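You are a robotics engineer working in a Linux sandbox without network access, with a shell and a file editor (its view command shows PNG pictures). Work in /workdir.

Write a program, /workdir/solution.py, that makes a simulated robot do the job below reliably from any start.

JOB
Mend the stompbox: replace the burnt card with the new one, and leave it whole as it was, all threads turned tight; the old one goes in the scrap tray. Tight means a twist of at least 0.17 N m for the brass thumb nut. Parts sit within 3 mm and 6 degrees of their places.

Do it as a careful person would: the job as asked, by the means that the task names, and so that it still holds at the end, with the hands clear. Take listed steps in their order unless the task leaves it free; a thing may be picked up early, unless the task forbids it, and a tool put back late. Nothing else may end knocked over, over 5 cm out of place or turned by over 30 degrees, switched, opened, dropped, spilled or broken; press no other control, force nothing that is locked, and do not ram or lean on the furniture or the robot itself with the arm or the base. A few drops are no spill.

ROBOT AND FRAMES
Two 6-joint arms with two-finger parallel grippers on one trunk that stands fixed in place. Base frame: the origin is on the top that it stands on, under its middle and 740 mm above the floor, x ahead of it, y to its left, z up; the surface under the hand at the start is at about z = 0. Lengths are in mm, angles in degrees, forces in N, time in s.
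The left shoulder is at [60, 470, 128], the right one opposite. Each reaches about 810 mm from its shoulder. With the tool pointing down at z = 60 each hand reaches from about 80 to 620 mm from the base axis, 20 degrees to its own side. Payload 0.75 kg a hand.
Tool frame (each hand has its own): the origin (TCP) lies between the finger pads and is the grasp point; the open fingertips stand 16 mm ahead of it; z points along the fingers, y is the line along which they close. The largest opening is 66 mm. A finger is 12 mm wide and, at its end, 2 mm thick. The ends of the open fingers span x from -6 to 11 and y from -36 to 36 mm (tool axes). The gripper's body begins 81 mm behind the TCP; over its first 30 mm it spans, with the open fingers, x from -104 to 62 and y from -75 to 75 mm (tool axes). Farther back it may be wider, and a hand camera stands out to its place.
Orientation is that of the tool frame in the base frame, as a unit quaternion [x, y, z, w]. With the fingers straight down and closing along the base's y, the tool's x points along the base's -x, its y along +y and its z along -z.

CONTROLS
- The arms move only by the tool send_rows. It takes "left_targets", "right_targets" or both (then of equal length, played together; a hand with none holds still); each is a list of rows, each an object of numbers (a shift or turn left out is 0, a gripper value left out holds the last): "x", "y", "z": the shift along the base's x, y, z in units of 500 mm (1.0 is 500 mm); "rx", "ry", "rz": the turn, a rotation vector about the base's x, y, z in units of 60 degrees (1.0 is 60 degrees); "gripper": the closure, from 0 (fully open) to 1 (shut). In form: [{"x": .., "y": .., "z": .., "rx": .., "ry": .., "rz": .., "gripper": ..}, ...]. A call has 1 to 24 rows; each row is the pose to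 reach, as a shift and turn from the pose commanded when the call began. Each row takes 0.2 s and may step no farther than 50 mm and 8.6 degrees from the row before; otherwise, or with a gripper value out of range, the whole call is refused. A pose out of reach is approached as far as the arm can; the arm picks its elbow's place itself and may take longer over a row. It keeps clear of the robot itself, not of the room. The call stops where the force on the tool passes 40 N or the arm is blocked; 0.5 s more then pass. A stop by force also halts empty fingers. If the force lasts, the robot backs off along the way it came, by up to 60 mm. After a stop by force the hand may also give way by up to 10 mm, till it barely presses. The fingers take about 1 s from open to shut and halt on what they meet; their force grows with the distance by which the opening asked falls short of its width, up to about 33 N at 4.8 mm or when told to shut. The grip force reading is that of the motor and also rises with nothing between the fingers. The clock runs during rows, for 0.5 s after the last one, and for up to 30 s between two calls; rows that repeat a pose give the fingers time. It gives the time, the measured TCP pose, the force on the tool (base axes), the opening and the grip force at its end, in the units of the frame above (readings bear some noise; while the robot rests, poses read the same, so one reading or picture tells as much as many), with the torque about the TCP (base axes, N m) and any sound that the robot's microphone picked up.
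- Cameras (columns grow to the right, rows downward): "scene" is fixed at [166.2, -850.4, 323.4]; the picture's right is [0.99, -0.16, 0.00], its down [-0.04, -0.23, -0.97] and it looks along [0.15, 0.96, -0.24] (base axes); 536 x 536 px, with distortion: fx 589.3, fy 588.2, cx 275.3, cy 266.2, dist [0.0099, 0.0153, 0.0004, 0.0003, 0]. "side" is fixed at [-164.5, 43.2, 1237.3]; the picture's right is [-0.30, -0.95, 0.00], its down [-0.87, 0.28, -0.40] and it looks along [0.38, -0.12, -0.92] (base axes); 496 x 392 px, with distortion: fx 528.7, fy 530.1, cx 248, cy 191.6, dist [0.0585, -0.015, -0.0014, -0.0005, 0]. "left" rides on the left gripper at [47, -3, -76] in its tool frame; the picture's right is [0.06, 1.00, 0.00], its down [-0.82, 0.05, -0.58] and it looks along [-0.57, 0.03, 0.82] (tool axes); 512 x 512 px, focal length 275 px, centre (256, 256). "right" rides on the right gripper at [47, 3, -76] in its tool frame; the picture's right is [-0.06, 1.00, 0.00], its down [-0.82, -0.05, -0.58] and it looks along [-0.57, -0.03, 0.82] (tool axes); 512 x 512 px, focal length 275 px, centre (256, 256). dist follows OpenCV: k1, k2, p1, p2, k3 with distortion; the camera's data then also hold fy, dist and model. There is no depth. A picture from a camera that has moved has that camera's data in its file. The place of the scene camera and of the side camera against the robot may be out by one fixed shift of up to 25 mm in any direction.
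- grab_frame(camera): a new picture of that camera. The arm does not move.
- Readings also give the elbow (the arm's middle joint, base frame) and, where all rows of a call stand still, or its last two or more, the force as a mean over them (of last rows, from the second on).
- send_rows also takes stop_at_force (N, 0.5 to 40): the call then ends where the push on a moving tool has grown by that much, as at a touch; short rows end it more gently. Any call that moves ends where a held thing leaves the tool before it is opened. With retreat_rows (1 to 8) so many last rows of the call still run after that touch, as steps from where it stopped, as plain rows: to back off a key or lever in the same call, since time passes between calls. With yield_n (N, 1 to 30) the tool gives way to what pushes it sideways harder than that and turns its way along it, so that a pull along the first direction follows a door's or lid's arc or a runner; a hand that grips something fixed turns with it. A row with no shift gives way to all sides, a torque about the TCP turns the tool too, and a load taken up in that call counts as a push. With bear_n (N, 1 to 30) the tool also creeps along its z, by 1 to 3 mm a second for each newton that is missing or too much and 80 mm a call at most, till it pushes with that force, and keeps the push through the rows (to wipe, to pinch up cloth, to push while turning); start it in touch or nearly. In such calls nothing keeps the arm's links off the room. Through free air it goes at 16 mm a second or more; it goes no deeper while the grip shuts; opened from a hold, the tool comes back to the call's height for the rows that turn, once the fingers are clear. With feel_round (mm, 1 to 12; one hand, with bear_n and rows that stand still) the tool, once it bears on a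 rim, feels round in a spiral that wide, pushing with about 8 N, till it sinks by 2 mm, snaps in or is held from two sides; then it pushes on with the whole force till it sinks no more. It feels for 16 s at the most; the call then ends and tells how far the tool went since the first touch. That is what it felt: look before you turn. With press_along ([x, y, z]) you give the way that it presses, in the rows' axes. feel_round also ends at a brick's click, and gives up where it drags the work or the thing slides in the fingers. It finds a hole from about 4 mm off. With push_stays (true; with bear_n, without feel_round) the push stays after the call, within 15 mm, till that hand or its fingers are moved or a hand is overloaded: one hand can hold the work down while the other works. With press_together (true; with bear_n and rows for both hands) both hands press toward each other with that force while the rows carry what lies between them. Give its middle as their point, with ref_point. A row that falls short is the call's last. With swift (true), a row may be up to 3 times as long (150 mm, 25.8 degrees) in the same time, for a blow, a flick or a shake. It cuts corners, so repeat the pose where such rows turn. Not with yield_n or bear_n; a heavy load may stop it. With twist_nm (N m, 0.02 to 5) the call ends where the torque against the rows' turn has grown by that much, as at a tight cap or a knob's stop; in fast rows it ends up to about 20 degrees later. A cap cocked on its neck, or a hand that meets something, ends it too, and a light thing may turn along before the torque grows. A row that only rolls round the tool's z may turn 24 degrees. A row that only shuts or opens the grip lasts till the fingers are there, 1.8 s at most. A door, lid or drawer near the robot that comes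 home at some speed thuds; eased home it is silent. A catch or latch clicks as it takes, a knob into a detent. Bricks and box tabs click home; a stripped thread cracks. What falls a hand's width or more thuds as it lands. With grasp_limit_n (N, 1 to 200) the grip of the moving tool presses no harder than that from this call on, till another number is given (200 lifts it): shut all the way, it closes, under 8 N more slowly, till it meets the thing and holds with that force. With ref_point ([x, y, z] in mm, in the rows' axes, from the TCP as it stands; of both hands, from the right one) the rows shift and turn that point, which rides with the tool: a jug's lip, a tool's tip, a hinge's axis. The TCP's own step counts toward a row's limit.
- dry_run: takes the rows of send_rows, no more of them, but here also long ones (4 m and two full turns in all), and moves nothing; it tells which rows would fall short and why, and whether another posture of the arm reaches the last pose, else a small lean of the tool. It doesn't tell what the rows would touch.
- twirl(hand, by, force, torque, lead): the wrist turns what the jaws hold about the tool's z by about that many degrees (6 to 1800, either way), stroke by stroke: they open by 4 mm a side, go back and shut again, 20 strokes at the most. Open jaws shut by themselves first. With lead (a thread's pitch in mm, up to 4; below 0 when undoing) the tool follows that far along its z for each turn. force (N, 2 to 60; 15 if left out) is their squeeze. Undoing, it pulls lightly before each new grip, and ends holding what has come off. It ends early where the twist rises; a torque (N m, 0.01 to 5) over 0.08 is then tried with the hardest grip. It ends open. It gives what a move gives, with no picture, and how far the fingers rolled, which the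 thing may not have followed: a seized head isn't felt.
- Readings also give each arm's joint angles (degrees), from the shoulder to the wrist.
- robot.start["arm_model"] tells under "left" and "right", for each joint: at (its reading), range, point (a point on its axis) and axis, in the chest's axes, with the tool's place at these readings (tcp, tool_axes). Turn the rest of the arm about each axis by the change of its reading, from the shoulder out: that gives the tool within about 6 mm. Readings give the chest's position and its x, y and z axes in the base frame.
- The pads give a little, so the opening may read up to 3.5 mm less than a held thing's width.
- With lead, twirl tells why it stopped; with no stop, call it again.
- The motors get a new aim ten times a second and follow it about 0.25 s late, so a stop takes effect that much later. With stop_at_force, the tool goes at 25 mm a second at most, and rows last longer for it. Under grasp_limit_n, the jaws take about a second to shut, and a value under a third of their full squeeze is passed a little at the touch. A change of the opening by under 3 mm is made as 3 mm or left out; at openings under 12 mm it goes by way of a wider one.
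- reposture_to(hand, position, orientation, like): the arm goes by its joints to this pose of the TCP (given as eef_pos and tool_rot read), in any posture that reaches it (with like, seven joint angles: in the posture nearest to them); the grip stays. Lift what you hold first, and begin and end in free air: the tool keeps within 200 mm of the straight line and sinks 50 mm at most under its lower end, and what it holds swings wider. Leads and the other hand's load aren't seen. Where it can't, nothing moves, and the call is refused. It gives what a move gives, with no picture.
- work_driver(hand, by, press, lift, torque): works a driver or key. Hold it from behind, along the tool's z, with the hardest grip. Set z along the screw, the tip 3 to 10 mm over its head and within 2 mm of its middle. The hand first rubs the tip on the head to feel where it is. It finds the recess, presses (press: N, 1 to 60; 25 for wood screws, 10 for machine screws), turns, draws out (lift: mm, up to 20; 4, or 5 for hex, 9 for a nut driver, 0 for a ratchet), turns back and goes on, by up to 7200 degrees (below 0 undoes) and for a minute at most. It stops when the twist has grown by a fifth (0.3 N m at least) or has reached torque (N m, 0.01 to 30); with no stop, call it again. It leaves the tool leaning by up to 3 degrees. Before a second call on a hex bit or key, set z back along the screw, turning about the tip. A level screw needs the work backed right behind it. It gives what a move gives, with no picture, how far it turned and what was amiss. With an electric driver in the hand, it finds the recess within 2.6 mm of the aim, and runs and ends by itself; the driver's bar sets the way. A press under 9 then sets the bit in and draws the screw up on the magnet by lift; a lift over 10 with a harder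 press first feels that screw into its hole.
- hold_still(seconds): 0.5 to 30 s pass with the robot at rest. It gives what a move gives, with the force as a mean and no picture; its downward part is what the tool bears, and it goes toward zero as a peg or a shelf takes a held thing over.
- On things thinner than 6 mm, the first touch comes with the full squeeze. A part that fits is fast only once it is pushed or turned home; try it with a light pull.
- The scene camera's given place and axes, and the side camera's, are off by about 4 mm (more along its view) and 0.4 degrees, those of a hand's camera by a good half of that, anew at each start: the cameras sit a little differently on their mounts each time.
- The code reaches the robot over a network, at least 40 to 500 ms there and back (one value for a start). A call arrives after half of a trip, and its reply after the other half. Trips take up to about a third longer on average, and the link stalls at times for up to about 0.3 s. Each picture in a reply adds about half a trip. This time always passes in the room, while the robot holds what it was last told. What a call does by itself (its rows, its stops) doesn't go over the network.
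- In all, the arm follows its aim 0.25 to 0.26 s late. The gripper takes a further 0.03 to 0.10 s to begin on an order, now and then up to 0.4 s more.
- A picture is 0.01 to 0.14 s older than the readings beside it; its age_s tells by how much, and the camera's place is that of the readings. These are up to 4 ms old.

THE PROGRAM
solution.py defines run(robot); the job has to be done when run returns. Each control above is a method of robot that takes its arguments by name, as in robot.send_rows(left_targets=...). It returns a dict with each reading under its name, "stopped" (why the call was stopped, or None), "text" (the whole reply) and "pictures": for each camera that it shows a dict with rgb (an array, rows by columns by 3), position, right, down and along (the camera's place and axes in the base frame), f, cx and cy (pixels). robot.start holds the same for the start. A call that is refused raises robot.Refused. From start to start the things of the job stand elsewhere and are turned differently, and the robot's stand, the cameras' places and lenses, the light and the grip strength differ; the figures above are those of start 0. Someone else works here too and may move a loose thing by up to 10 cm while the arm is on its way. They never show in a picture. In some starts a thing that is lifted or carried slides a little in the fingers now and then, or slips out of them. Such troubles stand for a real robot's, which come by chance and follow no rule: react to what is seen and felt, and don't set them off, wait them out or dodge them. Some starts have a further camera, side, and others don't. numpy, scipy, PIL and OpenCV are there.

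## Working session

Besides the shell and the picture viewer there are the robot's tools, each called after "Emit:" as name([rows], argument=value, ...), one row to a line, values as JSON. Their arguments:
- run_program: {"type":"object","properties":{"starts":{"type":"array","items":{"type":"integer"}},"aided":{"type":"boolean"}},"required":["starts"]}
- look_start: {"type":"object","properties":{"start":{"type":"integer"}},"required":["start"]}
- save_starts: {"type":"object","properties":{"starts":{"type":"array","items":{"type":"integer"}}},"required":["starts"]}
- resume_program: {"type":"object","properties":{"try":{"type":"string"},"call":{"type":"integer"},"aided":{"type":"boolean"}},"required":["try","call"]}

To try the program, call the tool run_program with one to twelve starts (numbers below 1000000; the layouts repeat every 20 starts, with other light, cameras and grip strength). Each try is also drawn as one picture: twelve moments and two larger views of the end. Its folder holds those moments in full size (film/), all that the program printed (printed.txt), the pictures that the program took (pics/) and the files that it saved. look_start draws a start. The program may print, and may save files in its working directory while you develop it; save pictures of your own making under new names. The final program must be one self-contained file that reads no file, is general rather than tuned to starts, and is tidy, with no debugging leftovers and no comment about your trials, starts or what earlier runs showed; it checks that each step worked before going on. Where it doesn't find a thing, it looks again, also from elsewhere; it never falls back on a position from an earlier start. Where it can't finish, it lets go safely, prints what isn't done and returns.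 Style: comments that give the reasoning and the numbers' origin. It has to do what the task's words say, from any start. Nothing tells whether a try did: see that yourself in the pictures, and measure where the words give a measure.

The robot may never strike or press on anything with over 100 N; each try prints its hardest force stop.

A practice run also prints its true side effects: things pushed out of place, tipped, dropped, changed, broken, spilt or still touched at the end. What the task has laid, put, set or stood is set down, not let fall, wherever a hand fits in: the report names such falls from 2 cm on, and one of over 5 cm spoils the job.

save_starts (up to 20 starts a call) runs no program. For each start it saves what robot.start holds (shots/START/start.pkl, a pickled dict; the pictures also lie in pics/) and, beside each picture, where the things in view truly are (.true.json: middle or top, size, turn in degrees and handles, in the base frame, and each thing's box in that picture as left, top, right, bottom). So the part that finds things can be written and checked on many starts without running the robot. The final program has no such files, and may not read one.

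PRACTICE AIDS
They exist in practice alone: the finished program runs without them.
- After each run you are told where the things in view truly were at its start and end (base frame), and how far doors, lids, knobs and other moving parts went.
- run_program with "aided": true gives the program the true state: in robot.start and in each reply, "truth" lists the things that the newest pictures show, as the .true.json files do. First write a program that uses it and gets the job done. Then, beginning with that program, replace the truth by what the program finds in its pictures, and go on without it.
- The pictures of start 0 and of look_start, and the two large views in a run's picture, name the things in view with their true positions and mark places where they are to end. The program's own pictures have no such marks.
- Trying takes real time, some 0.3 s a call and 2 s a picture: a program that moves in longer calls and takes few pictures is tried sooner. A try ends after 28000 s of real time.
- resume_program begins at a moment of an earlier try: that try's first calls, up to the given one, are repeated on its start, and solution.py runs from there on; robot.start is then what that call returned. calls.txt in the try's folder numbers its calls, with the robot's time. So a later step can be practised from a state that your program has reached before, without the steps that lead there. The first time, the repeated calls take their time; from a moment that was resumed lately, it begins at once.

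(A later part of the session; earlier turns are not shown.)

View /workdir/tmp/v.png

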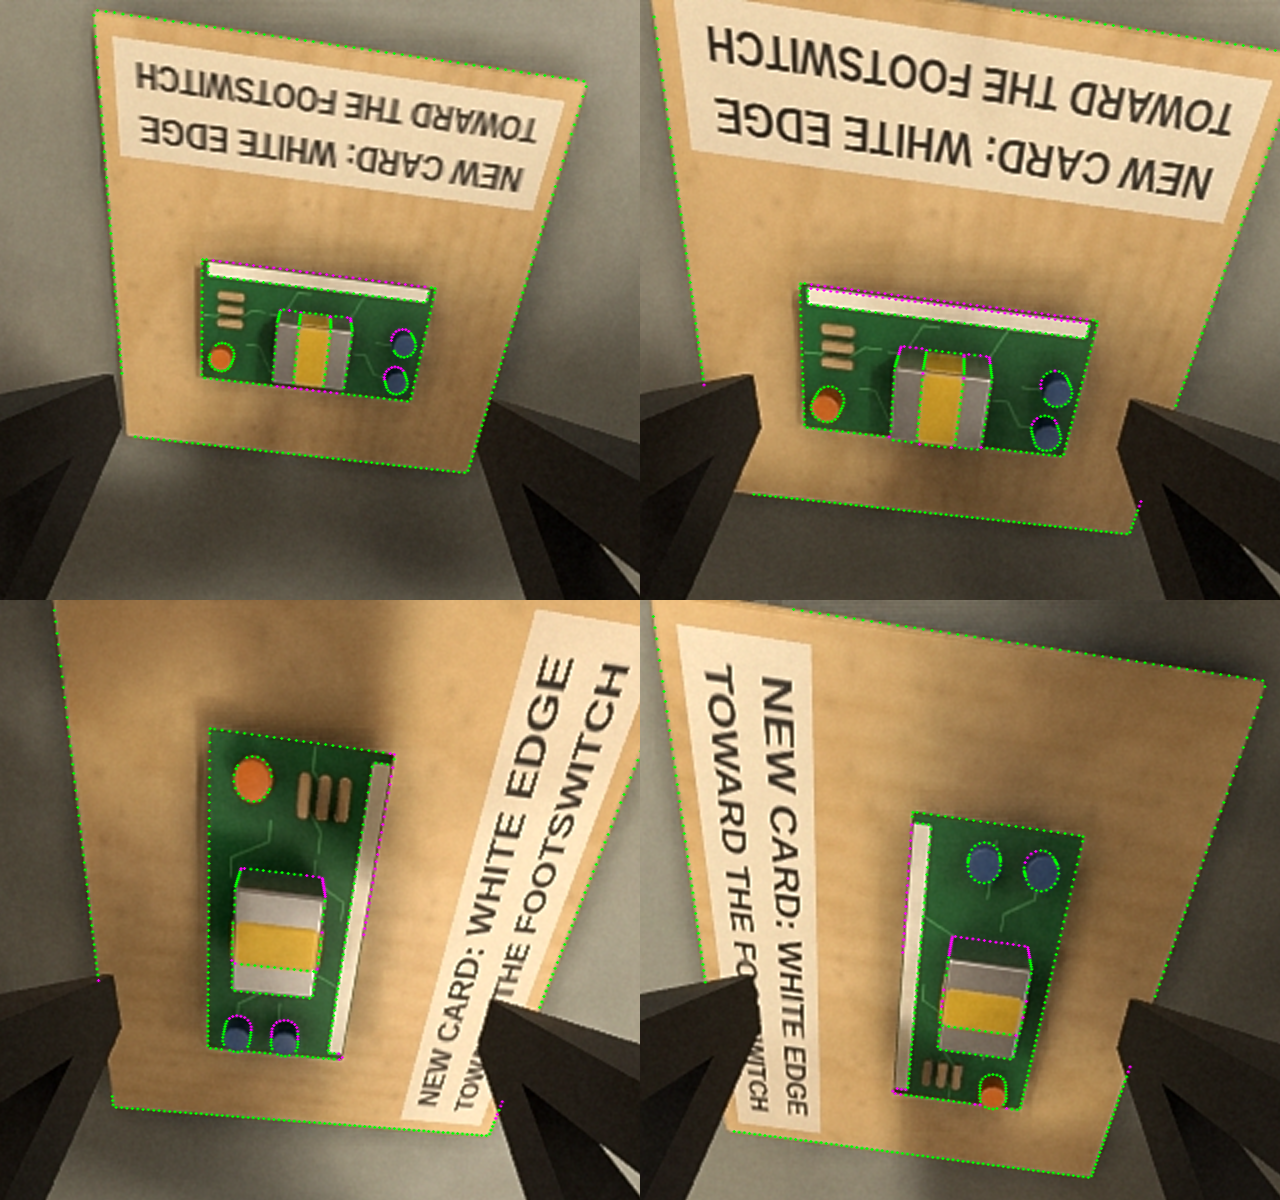

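```bash
cd /workdir; ls; ls dev tmp runs; wc -l dev/*.py; cat dev/vis.py
```

```text
dev
pics
runs
shots
solution.py
start0
tmp
dev:
arm.py
arm_old.py
base.py
e1.py
e10.py
e11.py
e12.py
e13.py
e14.py
e15.py
e16.py
e2.py
e3.py
e4.py
e5.py
e6.py
e7.py
e8.py
e9.py
ex.py
hand0.py
parts.py
rec.py
vis.py

runs:
002_start0
003_start3
004_start10
004_start9
005_start9
006_start9
007_start9
008_start9
009_start9
010_start9
011_start9
012_start29
012_start9
013_start9
014_start9
015_start9
016_start9
017_start9
018_start9
019_start9
020_start9

tmp:
calls.py
camposes.pkl
cardP.pkl
m_left0.png
m_left1.png
m_right0.png
m_right1.png
m_scene0.png
m_scene1.png
m_side0.png
m_side1.png
mont.py
ov.py
pj.py
sockT.pkl
t1.py
t10.py
t11.py
t12.py
t13.py
t14.py
t15.py
t16.py
t17.py
t2.py
t3.py
t4.py
t5.py
t6.py
t7.py
t8.py
t9.py
u.py
v.png
vl.py
z.png
  124 dev/arm.py
  122 dev/arm_old.py
   40 dev/base.py
   16 dev/e1.py
   18 dev/e10.py
   24 dev/e11.py
   39 dev/e12.py
   48 dev/e13.py
   50 dev/e14.py
   55 dev/e15.py
   64 dev/e16.py
   28 dev/e2.py
   20 dev/e3.py
   14 dev/e4.py
   18 dev/e5.py
   18 dev/e6.py
   33 dev/e7.py
   30 dev/e8.py
   32 dev/e9.py
   44 dev/ex.py
   55 dev/hand0.py
   23 dev/parts.py
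   21 dev/rec.py
  285 dev/vis.py
 1221 total
import cv2
import numpy as np
from scipy.spatial.transform import Rotation


# ---------------------------------------------------------------- poses (4 x 4, mm)

def pose(xyz=(0, 0, 0), yaw=0.0, turn=None):
    """A pose from a place and either a yaw or a rotation vector, in degrees."""
    T = np.eye(4)
    T[:3, :3] = Rotation.from_rotvec((0, 0, yaw) if turn is None else turn, degrees=True).as_matrix()
    T[:3, 3] = xyz
    return T


def inv(T):
    out = np.eye(4)
    out[:3, :3] = T[:3, :3].T
    out[:3, 3] = -T[:3, :3].T @ T[:3, 3]
    return out


def apply(T, points):
    return np.asarray(points, float) @ T[:3, :3].T + T[:3, 3]


def turn_of(T):
    return Rotation.from_matrix(T[:3, :3]).as_rotvec(degrees=True)


def yaw_of(T):
    return np.degrees(np.arctan2(T[1, 0] - T[0, 1], T[0, 0] + T[1, 1]))


def tilt_of(T):
    return np.degrees(np.arccos(np.clip(T[2, 2], -1, 1)))


def wrap(angle, period=360.0):
    return (angle + period / 2) % period - period / 2


norm = np.linalg.norm

# ---------------------------------------------------------------- shapes

COLOURS = {
    'table': (120, 118, 106), 'orange': (185, 85, 38), 'black': (42, 38, 34), 'brass': (150, 118, 40),
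    'green': (24, 88, 44), 'white': (220, 212, 195), 'wood': (205, 168, 108), 'steel': (150, 147, 142),
    'yellow': (215, 170, 45), 'blue': (35, 65, 115), 'cream': (200, 185, 145), 'plate': (105, 105, 105),
    'red': (160, 35, 30), 'burnt': (45, 45, 30), 'unknown': (0, 0, 0),
}
NAMES = list(COLOURS)
UNKNOWN = NAMES.index('unknown')


def shade_free(rgb):
    """Log colour as two hue axes and a brightness axis; the last counts little, as shadows change it."""
    axes = np.array([[0.71, -0.71, 0.0], [0.41, 0.41, -0.82], [0.2, 0.2, 0.2]], np.float32)
    return np.log(np.asarray(rgb, np.float32) + 12.0) @ axes.T


PALETTE = shade_free([COLOURS[name] for name in NAMES])


class Solid:
    """A convex body between two level outlines (counter-clockwise), with its faces and edges.

    Its outline is searched for no farther off than scope (mm), so that it isn't mixed up with a like neighbour.
    """

    def __init__(self, low, high, colour, scope=np.inf):
        low, high = np.asarray(low, float), np.asarray(high, float)
        self.low, self.high, n = low, high, len(low)
        ring, after = np.arange(n), (np.arange(n) + 1) % n
        normals = np.vstack([np.cross(low[after] - low, high - low),
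                             np.cross(high[1] - high[0], high[2] - high[1]),
                             -np.cross(low[1] - low[0], low[2] - low[1])])
        self.normals = normals / norm(normals, axis=1, keepdims=True)
        self.offsets = np.sum(self.normals * np.vstack([low, high[:1], low[:1]]), axis=1)
        self.starts = np.vstack([high, low, low])
        self.ends = np.vstack([high[after], low[after], high])
        self.faces = np.vstack([np.c_[ring, np.full(n, n)], np.c_[ring, np.full(n, n + 1)], np.c_[ring, ring - 1 + n * (ring == 0)]])
        self.middle = np.vstack([low, high]).mean(axis=0)
        self.radius = norm(np.vstack([low, high]) - self.middle, axis=1).max()
        self.colour = NAMES.index(colour)
        self.scope = scope


def block(x, y, long, wide, z0, z1, colour, scope=np.inf):
    corners = np.array([[-1, -1], [1, -1], [1, 1], [-1, 1]]) * [long / 2, wide / 2] + [x, y]
    return Solid(np.c_[corners, np.full(4, z0)], np.c_[corners, np.full(4, z1)], colour, scope)


def drum(x, y, r0, r1, z0, z1, colour, scope=np.inf, sides=20):
    a = np.arange(sides) * 2 * np.pi / sides
    grow = 2 / (1 + np.cos(np.pi / sides))
    low, high = (np.c_[x + grow * r * np.cos(a), y + grow * r * np.sin(a), np.full(sides, z)] for r, z in ((r0, z0), (r1, z1)))
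    return Solid(low, high, colour, scope)


def cast(shape, eyes, rays, depth, colour):
    """Lower depth and set colour wherever a ray meets a solid of the shape sooner."""
    eyes = np.broadcast_to(eyes, rays.shape)
    length2 = np.sum(rays * rays, axis=1)
    for solid in shape:
        to = solid.middle - eyes
        near = np.flatnonzero(np.sum(to * to, axis=1) - np.sum(rays * to, axis=1) ** 2 / length2 < solid.radius ** 2)
        if len(near):
            slope = rays[near] @ solid.normals.T
            t = (solid.offsets - eyes[near] @ solid.normals.T) / np.where(np.abs(slope) < 1e-9, 1e-9, slope)
            enter = np.where(slope < 0, t, 0).max(axis=1)
            hit = (enter < np.where(slope >= 0, t, 1e6).min(axis=1)) & (enter < depth[near])
            depth[near[hit]], colour[near[hit]] = enter[hit], solid.colour


def swatches(shape, margin, counts):
    """Spots of the shape as seen from above, so many of each colour; 'table' spots lie in a margin round it."""
    corners = np.vstack([solid.starts for solid in shape])
    spots = np.random.default_rng(0).uniform(corners.min(axis=0) - margin, corners.max(axis=0) + margin, (6000, 3))
    spots[:, 2] = 200
    depth, colour = np.full(len(spots), 200 - corners[:, 2].max() / 2), np.zeros(len(spots), int)
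    found = np.full(len(spots), 1e6)
    cast(shape, spots, np.tile([0.0, 0.0, -1.0], (len(spots), 1)), found, colour)
    spots[:, 2] -= np.where(found < 1e6, found, depth)
    return {name: spots[colour == NAMES.index(name)][:count] for name, count in counts.items()}


# ---------------------------------------------------------------- fitting a shape to a picture

class View:
    """A picture of a hand's camera. All poses given to it are in the camera's frame."""

    def __init__(self, picture):
        self.rgb = picture['rgb']
        self.f, self.centre = picture['f'], np.array([picture['cx'], picture['cy']]) - 0.5
        self.smooth = cv2.GaussianBlur(self.rgb.astype(np.float32), (0, 0), 0.6)
        self.logs, self.likes = shade_free(cv2.GaussianBlur(self.smooth, (0, 0), 1.2)), {}
        self.read = pose(picture['position'])
        u, _, vt = np.linalg.svd(np.array([picture['right'], picture['down'], picture['along']]).T)
        self.read[:3, :3] = u @ vt

    def pixels(self, points):
        return points[..., :2] / np.maximum(points[..., 2:], 1e-3) * self.f + self.centre

    def rays(self, pixels):
        return np.concatenate([(pixels - self.centre) / self.f, np.ones(pixels.shape[:-1] + (1,))], axis=-1)

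    def within(self, pixels, margin):
        size = np.array(self.rgb.shape[1::-1])
        return np.all((pixels > margin) & (pixels < size - 1 - margin), axis=-1)

    def sample(self, pixels):
        pixels = pixels.astype(np.float32)
        return cv2.remap(self.smooth, pixels[..., 0], pixels[..., 1], cv2.INTER_LINEAR, borderMode=cv2.BORDER_REPLICATE)

    def cast(self, pixels, scene):
        """Depth and colour of the nearest solid of the scene (pairs of shape and pose) at each pixel."""
        depth, colour = np.full(len(pixels), 1e6), np.zeros(len(pixels), int)
        for shape, T in scene:
            cast(shape, inv(T)[:3, 3], self.rays(pixels) @ T[:3, :3], depth, colour)
        return depth, colour

    def likeness(self, name):
        """For each pixel, how like that colour it is, from 0 to 1."""
        if name not in self.likes:
            apart = np.sum((self.logs - PALETTE[NAMES.index(name)]) ** 2 * [1, 1, 2 if name in ('black', 'white') else 0.5], axis=2)
            self.likes[name] = np.exp(-apart / (2 * 0.22 ** 2))
        return self.likes[name]

    def search(self, spots, T, radius, turn, step, hidden=None):
        """The shift and turn in the plane of T at which the picture best shows the spots' colours, and a score.

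        The first colour is the part's own: 'table' spots may show anything else.
        """
        size = max(norm(points[:, :2], axis=1).max() for points in spots.values())
        shifts = np.mgrid[-radius:radius + 0.1:step, -radius:radius + 0.1:step].reshape(2, -1).T
        shifts = np.c_[shifts, np.zeros(len(shifts))] @ T[:3, :3].T
        total = sum(len(points) for points in spots.values())
        best = (-np.inf, T)
        for yaw in np.linspace(-turn, turn, 1 + 2 * int(np.ceil(np.radians(turn) * size / step / 1.3))):
            turned, score = T @ pose(yaw=yaw), 0
            for name, points in spots.items():
                at = self.pixels(apply(turned, points) + shifts[:, None])
                column, row = np.clip(np.rint(at), 0, np.array(self.rgb.shape[1::-1]) - 1).astype(int).transpose(2, 0, 1)
                like = 1 - self.likeness(next(iter(spots)))[row, column] if name == 'table' else self.likeness(name)[row, column]
                seen = self.within(at, 0) if hidden is None else self.within(at, 0) & ~hidden[row, column]
                score = score + np.sum((2 * like - 1 + (0 if name == 'table' else 0.3)) * seen, axis=1) / total
            k = np.argmax(score)
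            if score[k] > best[0]:
                best = (score[k], pose(shifts[k]) @ turned)
        return best[1], best[0]

    def outline(self, shape, T, others, reach, spacing=3.0):
        """Points of the shape's visible outlines, the pixel normal at each and the colour step expected across it."""
        eye = inv(T)[:3, 3]
        points, along, middles = [], [], []
        for solid in shape:
            if solid.scope * self.f < max(reach - 2, 0.01) * norm(solid.middle - eye):
                continue
            facing = solid.normals @ eye > solid.offsets
            rim = facing[solid.faces[:, 0]] != facing[solid.faces[:, 1]]
            a, b = solid.starts[rim], solid.ends[rim]
            length = norm(b - a, axis=1)
            count = np.floor(length * self.f / norm(solid.middle - eye) / spacing + 0.7).astype(int)
            edge = np.repeat(np.arange(len(a)), count)
            share = (np.arange(len(edge)) - np.repeat(np.cumsum(count) - count, count) + 0.5) / count[edge]
            points.append(a[edge] + share[:, None] * (b - a)[edge])
            along.append((b - a)[edge] / length[edge, None])
            middles.append(np.tile(solid.middle, (len(edge), 1)))
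        points, along, middles = np.vstack(points), np.vstack(along), np.vstack(middles)
        seen = apply(T, points)
        at = self.pixels(seen)
        tangent = self.pixels(apply(T, points + 0.1 * along)) - at
        normal = tangent[:, ::-1] * [1, -1] / (norm(tangent, axis=1, keepdims=True) + 1e-9)
        normal *= np.sign(np.sum(normal * (at - self.pixels(apply(T, middles))), axis=1))[:, None]
        keep = self.within(at, 4) & (seen[:, 2] > 20)
        points, seen, at, normal = points[keep], seen[keep], at[keep], normal[keep]
        scene = [(shape, T), *others]
        depth, colour = (v.reshape(4, -1) for v in self.cast(np.vstack([at + s * normal for s in (-0.05, -1.2, 0.3, 1.8)]), scene))
        step = PALETTE[colour[2]] - PALETTE[colour[0]]
        keep = ((np.minimum(depth[0], depth[2]) > seen[:, 2] - 1.5) & (colour[0] == colour[1]) & (colour[2] == colour[3])
                & np.all(colour != UNKNOWN, axis=0) & (norm(step, axis=1) > 0.12))
        return points[keep], normal[keep], step[keep]

    def edges(self, at, normal, step, reach):
        """How far along its normal each expected edge is found, and how clearly (1: as expected)."""
        s = np.arange(-reach - 2.0, reach + 2.1, 0.5)
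        tangent = normal[:, ::-1] * [1, -1]
        line = at[:, None] + s[None, :, None] * normal[:, None]
        rgb = sum(self.sample(line + k * tangent[:, None]) for k in (-1, 0, 1)) / 3
        logs = shade_free(rgb)
        size = norm(step, axis=1)[:, None]
        change = logs[:, 7:-1] - logs[:, 1:-7]
        match = np.einsum('nsk,nk->ns', change, step) / size
        astray = np.sqrt(np.maximum(np.sum(change ** 2, axis=2) - match ** 2, 0))
        clear = (match - 0.6 * astray) / size
        s = s[4:-4]
        best = np.argmax(np.minimum(clear, 0.6 + 0.2 * clear) * (1 - 0.4 * (s / reach) ** 2), axis=1)
        rows = np.arange(len(at))
        # The log picks the edge but shifts it to the dark side; the mean place of the plain change doesn't.
        window = np.clip(best[:, None] + 4 + np.arange(-4, 5), 0, rgb.shape[1] - 1)
        local = rgb[rows[:, None], window]
        rise = np.maximum(np.einsum('nsk,nk->ns', np.diff(local, axis=1), local[:, -1] - local[:, 0]), 0) ** 2
        return s[best] + rise @ (np.arange(8) * 0.5 - 1.75) / (rise.sum(axis=1) + 1e-9), clear[rows, best]

    def fit(self, shape, T, others=(), slack=(8, 8, 8, 4, 4, 4), reaches=(10, 6, 3, 2), pivot=(0, 0, 0)):
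        """Move the shape from T till its outlines lie on the picture's edges.

        slack is how far T may be out (mm along and degrees about the shape's axes, at pivot).
        """
        start, moved = T @ pose(pivot), np.zeros(6)
        prior = np.diag(1 / np.square(np.array(slack, float)))
        result = Fit(T, 0.0, 0, np.full(6, np.inf))
        for reach in reaches:
            points, normal, step = self.outline(shape, T, others, reach)
            if len(points) < 12:
                return Fit(T, 0.0, 0, np.full(6, np.inf))
            at = self.pixels(apply(T, points))
            offset, clear = self.edges(at, normal, step, reach)
            found = at + offset[:, None] * normal
            trust = np.clip((clear - 0.12) / 0.3, 0, 1)
            for scale in np.geomspace(reach / 2, max(reach / 8, 0.4), 5):
                seen = apply(T, points)
                miss = np.sum((found - self.pixels(seen)) * normal, axis=1)
                pull = np.c_[normal, -np.sum(normal * seen[:, :2], axis=1) / seen[:, 2]] * self.f / seen[:, 2:]
                pull = pull @ start[:3, :3]
                lever = (seen - apply(T, pivot)) @ start[:3, :3]
                J = np.c_[pull, np.radians(np.cross(lever, pull))]
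                # Neighbours share their errors, so a point counts as 1.5 px of noise.
                weight = trust / (1 + (miss / scale) ** 2) ** 2 / 1.5 ** 2
                H = J.T @ (J * weight[:, None]) + prior
                moved += np.linalg.solve(H, J.T @ (weight * miss) - prior @ moved)
                T = start @ pose(moved[:3], turn=moved[3:]) @ pose(-np.asarray(pivot, float))
            good = (clear > 0.2) & (np.abs(miss) < 1.0)
            result = Fit(T, good.mean(), int(good.sum()), np.sqrt(np.diag(np.linalg.inv(H))))
            result.dbg = (points, normal, found, trust, miss, good)
        return result


class Fit:
    """A fitted pose, the share and number of outline points that found their edge, and its spread."""

    def __init__(self, T, share, count, spread):
        self.T, self.share, self.count, self.spread = T, share, count, spread
```

```bash
cd /workdir; cat dev/arm.py dev/parts.py dev/hand0.py
```

```text
# ---------------------------------------------------------------- moving an arm

def between(A, B):
    """The shift and the turn (a rotation vector in degrees, base axes) that lead from pose A to pose B."""
    return np.r_[B[:3, 3] - A[:3, 3], turn_of(B @ inv(A))]


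def moved_by(T, change):
    out = pose(turn=change[3:]) @ T
    out[:3, 3] = T[:3, 3] + change[:3]
    return out


class Arm:
    """One arm, in the poses that its motors read.

    Each joint rests anywhere within a dead band round its command. A move therefore leads each joint by half
    its band and ends with the command in the band's middle, where the joint stops creeping. Middle and half
    width are learnt from where the joints come to rest.
    """

    def __init__(self, robot, side):
        self.robot, self.side = robot, side
        model = robot.start['arm_model'][side]
        self.used = [j for j in range(7) if norm(model['axis'][j]) > 0.5]
        chest = np.array(robot.start['chest position'])
        self.axes = np.array([np.array(model['axis'][j]) / norm(model['axis'][j]) for j in self.used])
        self.points = np.array(model['point'])[self.used] + chest
        self.zero = np.array(model['at'])[self.used]
        self.limits = np.array(model['range'])[self.used]
        self.note(robot.start, solve=False)
        self.home = self.read.copy()
        self.sense = np.sign(self.axes[5] @ self.home[:3, 2])
        self.learnt, self.doubt = np.zeros(6), np.full(6, 0.15 ** 2)
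        self.aim = self.forward(self.joints + self.band(self.joints)[0])[0]
        self.note(robot.reposture_to(hand=side, position=self.aim[:3, 3].tolist(), like=robot.start[side + '_joint angles'],
                                     orientation=Rotation.from_matrix(self.aim[:3, :3]).as_quat().tolist()))

    def note(self, reply, solve=True):
        self.reply = reply
        self.read = pose(reply[self.side + '_eef_pos'])
        self.read[:3, :3] = Rotation.from_quat(reply[self.side + '_tool_rot']).as_matrix()
        self.width = reply[self.side + '_grip_width']
        self.joints = np.array(reply[self.side + '_joint angles'])[self.used]
        if solve:
            self.joints = self.solve(self.read, self.joints)

    def forward(self, joints):
        """The tool's pose at these joint angles, and its change for a degree of each joint."""
        T, axes, points = np.eye(4), [], []
        turns = Rotation.from_rotvec(self.axes * (joints - self.zero)[:, None], degrees=True).as_matrix()
        for axis, point, turn in zip(self.axes, self.points, turns):
            axes.append(T[:3, :3] @ axis)
            points.append(apply(T, point))
            link = np.eye(4)
            link[:3, :3], link[:3, 3] = turn, point - turn @ point
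            T = T @ link
        T = T @ self.home
        return T, np.c_[np.radians(np.cross(axes, T[:3, 3] - points)), axes].T

    def solve(self, T, joints):
        joints = joints.copy()
        for _ in range(30):
            now, J = self.forward(joints)
            step = np.linalg.solve(J.T @ J + 1e-3 * np.eye(6), J.T @ between(now, T))
            joints += step / max(1, np.abs(step).max() / 15)
            if np.abs(step).max() < 0.003:
                break
        return joints

    def band(self, joints):
        """Middle and half width of each joint's dead band; the shoulder's grow with the lever of the arm's weight."""
        lever = abs(np.degrees(self.forward(joints)[1][2, 1]))
        return (self.learnt + [0, -0.0028 * (lever - 50), -0.5, 0, 0, 0],
                np.array([0.17, 0.0016 * lever, 0.42, 0.13, 0.15, 0.22]))

    def send(self, aims, grips=(), **options):
        """Play these commanded poses, one a row, with openings by row number. Tells whether all of them ran."""
        for first in range(0, len(aims), 24):
            rows = [dict(zip(('x', 'y', 'z', 'rx', 'ry', 'rz'), map(float, between(self.aim, T) / ([500] * 3 + [60] * 3))))
                    for T in aims[first:first + 24]]
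            for k, opening in dict(grips).items():
                if first <= k < first + 24:
                    rows[k - first]['gripper'] = float(np.clip(1 - opening / 66.0, 0, 1))
            reply = self.robot.send_rows(**{self.side + '_targets': rows}, **options)
            self.note(reply)
            self.aim = aims[first:first + 24][-1]
            if reply['stopped'] or any('out of reach' in key for key in reply):
                self.aim = self.read.copy()
                return False
        return True

    def move(self, goal, step=30.0, grip=None, learn=True, **options):
        """Go straight to the goal, step mm a row at most; the wrist rolls the way that its stops allow."""
        start, end = self.joints, self.solve(goal, self.joints)
        roll = np.r_[np.zeros(5), wrap(end[5]) - start[5]]
        change = between(self.read, self.forward(np.r_[end[:5], start[5]])[0])
        count = int(np.ceil(max(norm(change[:3]) / step, (norm(change[3:]) + abs(roll[5])) / 7.0, 1)))
        joints, lead, aims = start, np.zeros(6), []
        for k in range(1, count + 1):
            before = joints
            joints = self.solve(moved_by(self.read, change * k / count), np.r_[joints[:5], start[5]]) + roll * k / count
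            middle, half = self.band(joints)
            lead = np.clip(lead + (joints - before) / 0.12, -1, 1)
            aims.append(self.forward(joints + middle + lead * half)[0])
        aims += [aims[-1]] * 2 + [self.forward(joints + middle)[0]]
        done = self.send(self.spaced(aims), {} if grip is None else {0: grip}, **options)
        self.doubt += 0.02 ** 2 + (0.002 * norm(joints - start)) ** 2
        if done and learn:
            gain = (np.abs(lead) == 1) * self.doubt / (self.doubt + 0.15 ** 2)
            self.learnt += gain * np.clip(joints - self.joints, -1, 1)
            self.doubt *= 1 - gain
        return done

    def spaced(self, aims):
        """These poses, with more between wherever a row would pass the 50 mm or 8.6 degrees allowed."""
        out = [self.aim]
        for T in aims:
            last, change = out[-1], between(out[-1], T)
            count = int(max(norm(change[:3]) / 48, norm(change[3:]) / 8)) + 1
            out += [moved_by(last, change * k / count) for k in range(1, count + 1)]
        return out[1:]


# ---------------------------------------------------------------- the parts (mm, measured on them)

def fingers(opening):
    shape = []
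    for side in (-1, 1):
        low = np.array([[-15.7, 4.2, -24], [15.8, 4.2, -24], [15.8, 24.1, -24], [-15.7, 24.1, -24]])
        high = np.array([[-0.7, 0, 16], [9.1, 0, 16], [9.1, 2.2, 16], [-0.7, 2.2, 16]])
        low, high = (((ring + [0, opening / 2, 0]) * [1, side, 1])[::side] for ring in (low, high))
        shape.append(Solid(low, high, 'black'))
    return shape


def shifted(shape, xyz):
    return [Solid(solid.low + xyz, solid.high + xyz, NAMES[solid.colour], solid.scope) for solid in shape]


BODY = [block(0, -30.2, 150, 65.6, 9, 24.6, 'orange'), block(0, 0, 150, 126, 5, 9, 'plate', 0), drum(0, -39, 7, 5, 25, 42, 'unknown', 0)]
for x in (-47.1, 47.1):
    BODY += [drum(x, -30.1, 9, 8.5, 25, 39.9, 'black'), block(x, -26.1, 1.4, 7.4, 39.9, 39.95, 'white', 2)]
COVER = [block(0, 0, 150, 52, 1, 38, 'orange')] + [block(8 * k, 0, 2.4, 33.8, 38, 38.05, 'black', 2) for k in range(-3, 4)]
NUT = [drum(0, 0, 12.5, 12.5, 16.4, 16.5, 'brass'), drum(0, 0, 12, 12, 5, 16, 'unknown', 0), drum(0, 0, 3.2, 3.2, 16.5, 16.55, 'black', 3)]
import pickle, os
np.set_printoptions(suppress=True,linewidth=200,precision=2)
DOWN=pose(turn=(0,180,0))
LOG=[]; OUT=open('log.txt','w')
def say(*a): print(*a,file=OUT,flush=True)
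def brief(r,side):
    return (r['t'],r['stopped'],r[side+'_eef_pos'],'f',r[side+'_ft_force'],'tq',r[side+'_torque'],'w',r[side+'_grip_width'],r[side+'_finger_force'],'q6',r[side+'_joint angles'][6],{k:v for k,v in r.items() if not k.startswith(('left_','right_','chest','left joints','right joints')) and k not in('t','text','stopped','truth','pictures')})
class Hand(Arm):
    def __init__(self,robot,side,state=None):
        super().__init__(robot,side)
        self.lean=np.eye(4)
        if state: self.given,self.mount,self.lean=state; return
        v=View(robot.start['pictures'][side])
        self.given=inv(self.read)@v.read
        F=v.fit(fingers(self.width),inv(self.given),slack=(3,3,3,.3,.3,.3),reaches=(20,14,8,4,2),pivot=self.given[:3,3])
        self.mount=inv(F.T); say(side,'mount',self.mount[:3,3],F.share)
    def tool(self,read=None):
        read=self.read if read is None else read
        T=self.lean@read; T[:3,3]=read[:3,3]; return T
    def unlean(self,T):
        R=inv(self.lean)@T; R[:3,3]=T[:3,3]; return R
    def go(self,T,tol=None,tries=4,**kw):
        ok=self.move(self.unlean(T),**kw)
        for _ in range(tries):
            e=between(self.tool(),T)
            if not ok or tol is None or (norm(e[:2])<tol and abs(e[2])<2*tol and norm(e[3:])<1.5*tol): break
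            ok=self.move(self.unlean(T))
        if not ok: raise RuntimeError(self.reply['text'][-400:])
        return ok
    def look(self,tag='',cam=None):
        r=self.robot.grab_frame(camera=cam or self.side); P=r['pictures'][cam or self.side]
        v=View(P)
        if not cam:
            v.hand=v.read@inv(self.given)
        LOG.append(dict(tag=tag,hand=self.side,pic=P,w=self.width,mount=self.mount,lean=self.lean,given=self.given,truth=r.get('truth')))
        return v
    def find(self,shape,spots,W,tag='',radius=0,pivot=(0,0,0),level=True,**kw):
        v=self.look(tag); cam=self.tool(v.hand)@self.mount
        T=inv(cam)@W
        if radius: T,sc=v.search(spots,T,radius,8,3)
        F=v.fit(shape,T,[(fingers(self.width),inv(self.mount))],pivot=pivot,reaches=(12,8,5,3,2) if radius else (6,4,2),**kw)
        W=cam@F.T
        LOG[-1]['T']=F.T
        if level:
            z=W[:3,2]; ax=np.cross(z,[0,0,1]); self.lean=pose(turn=np.degrees(np.arcsin(norm(ax)))*ax/(norm(ax)+1e-9))@self.lean
            W=self.tool(v.hand)@self.mount@F.T
        say(tag,'share %.2f'%F.share,F.count,'W',W[:3,3],'%.2f'%yaw_of(W),'tilt %.1f'%tilt_of(W),'lean',turn_of(self.lean),'tool in part',(inv(W)@self.tool(v.hand))[:3,3])
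        return W
def thing(r,name,k=0):
    t=[t for t in r['truth'] if t['name']==name and 'centre' in t][k]
    return pose((*t['centre'][:2],0),t['yaw'])
def tr(r,*names): return [(t['name'],t['centre'],t['yaw'],t['tilt']) for t in r['truth'] if t['name'] in names and 'centre' in t]
SHUT=BODY+shifted(COVER,(0,33,9))
WHOLE=SHUT+shifted(NUT,(-56,33,47))+shifted(NUT,(56,33,47))
SP=swatches(WHOLE,12,dict(orange=120,black=50,brass=40,table=100))
```

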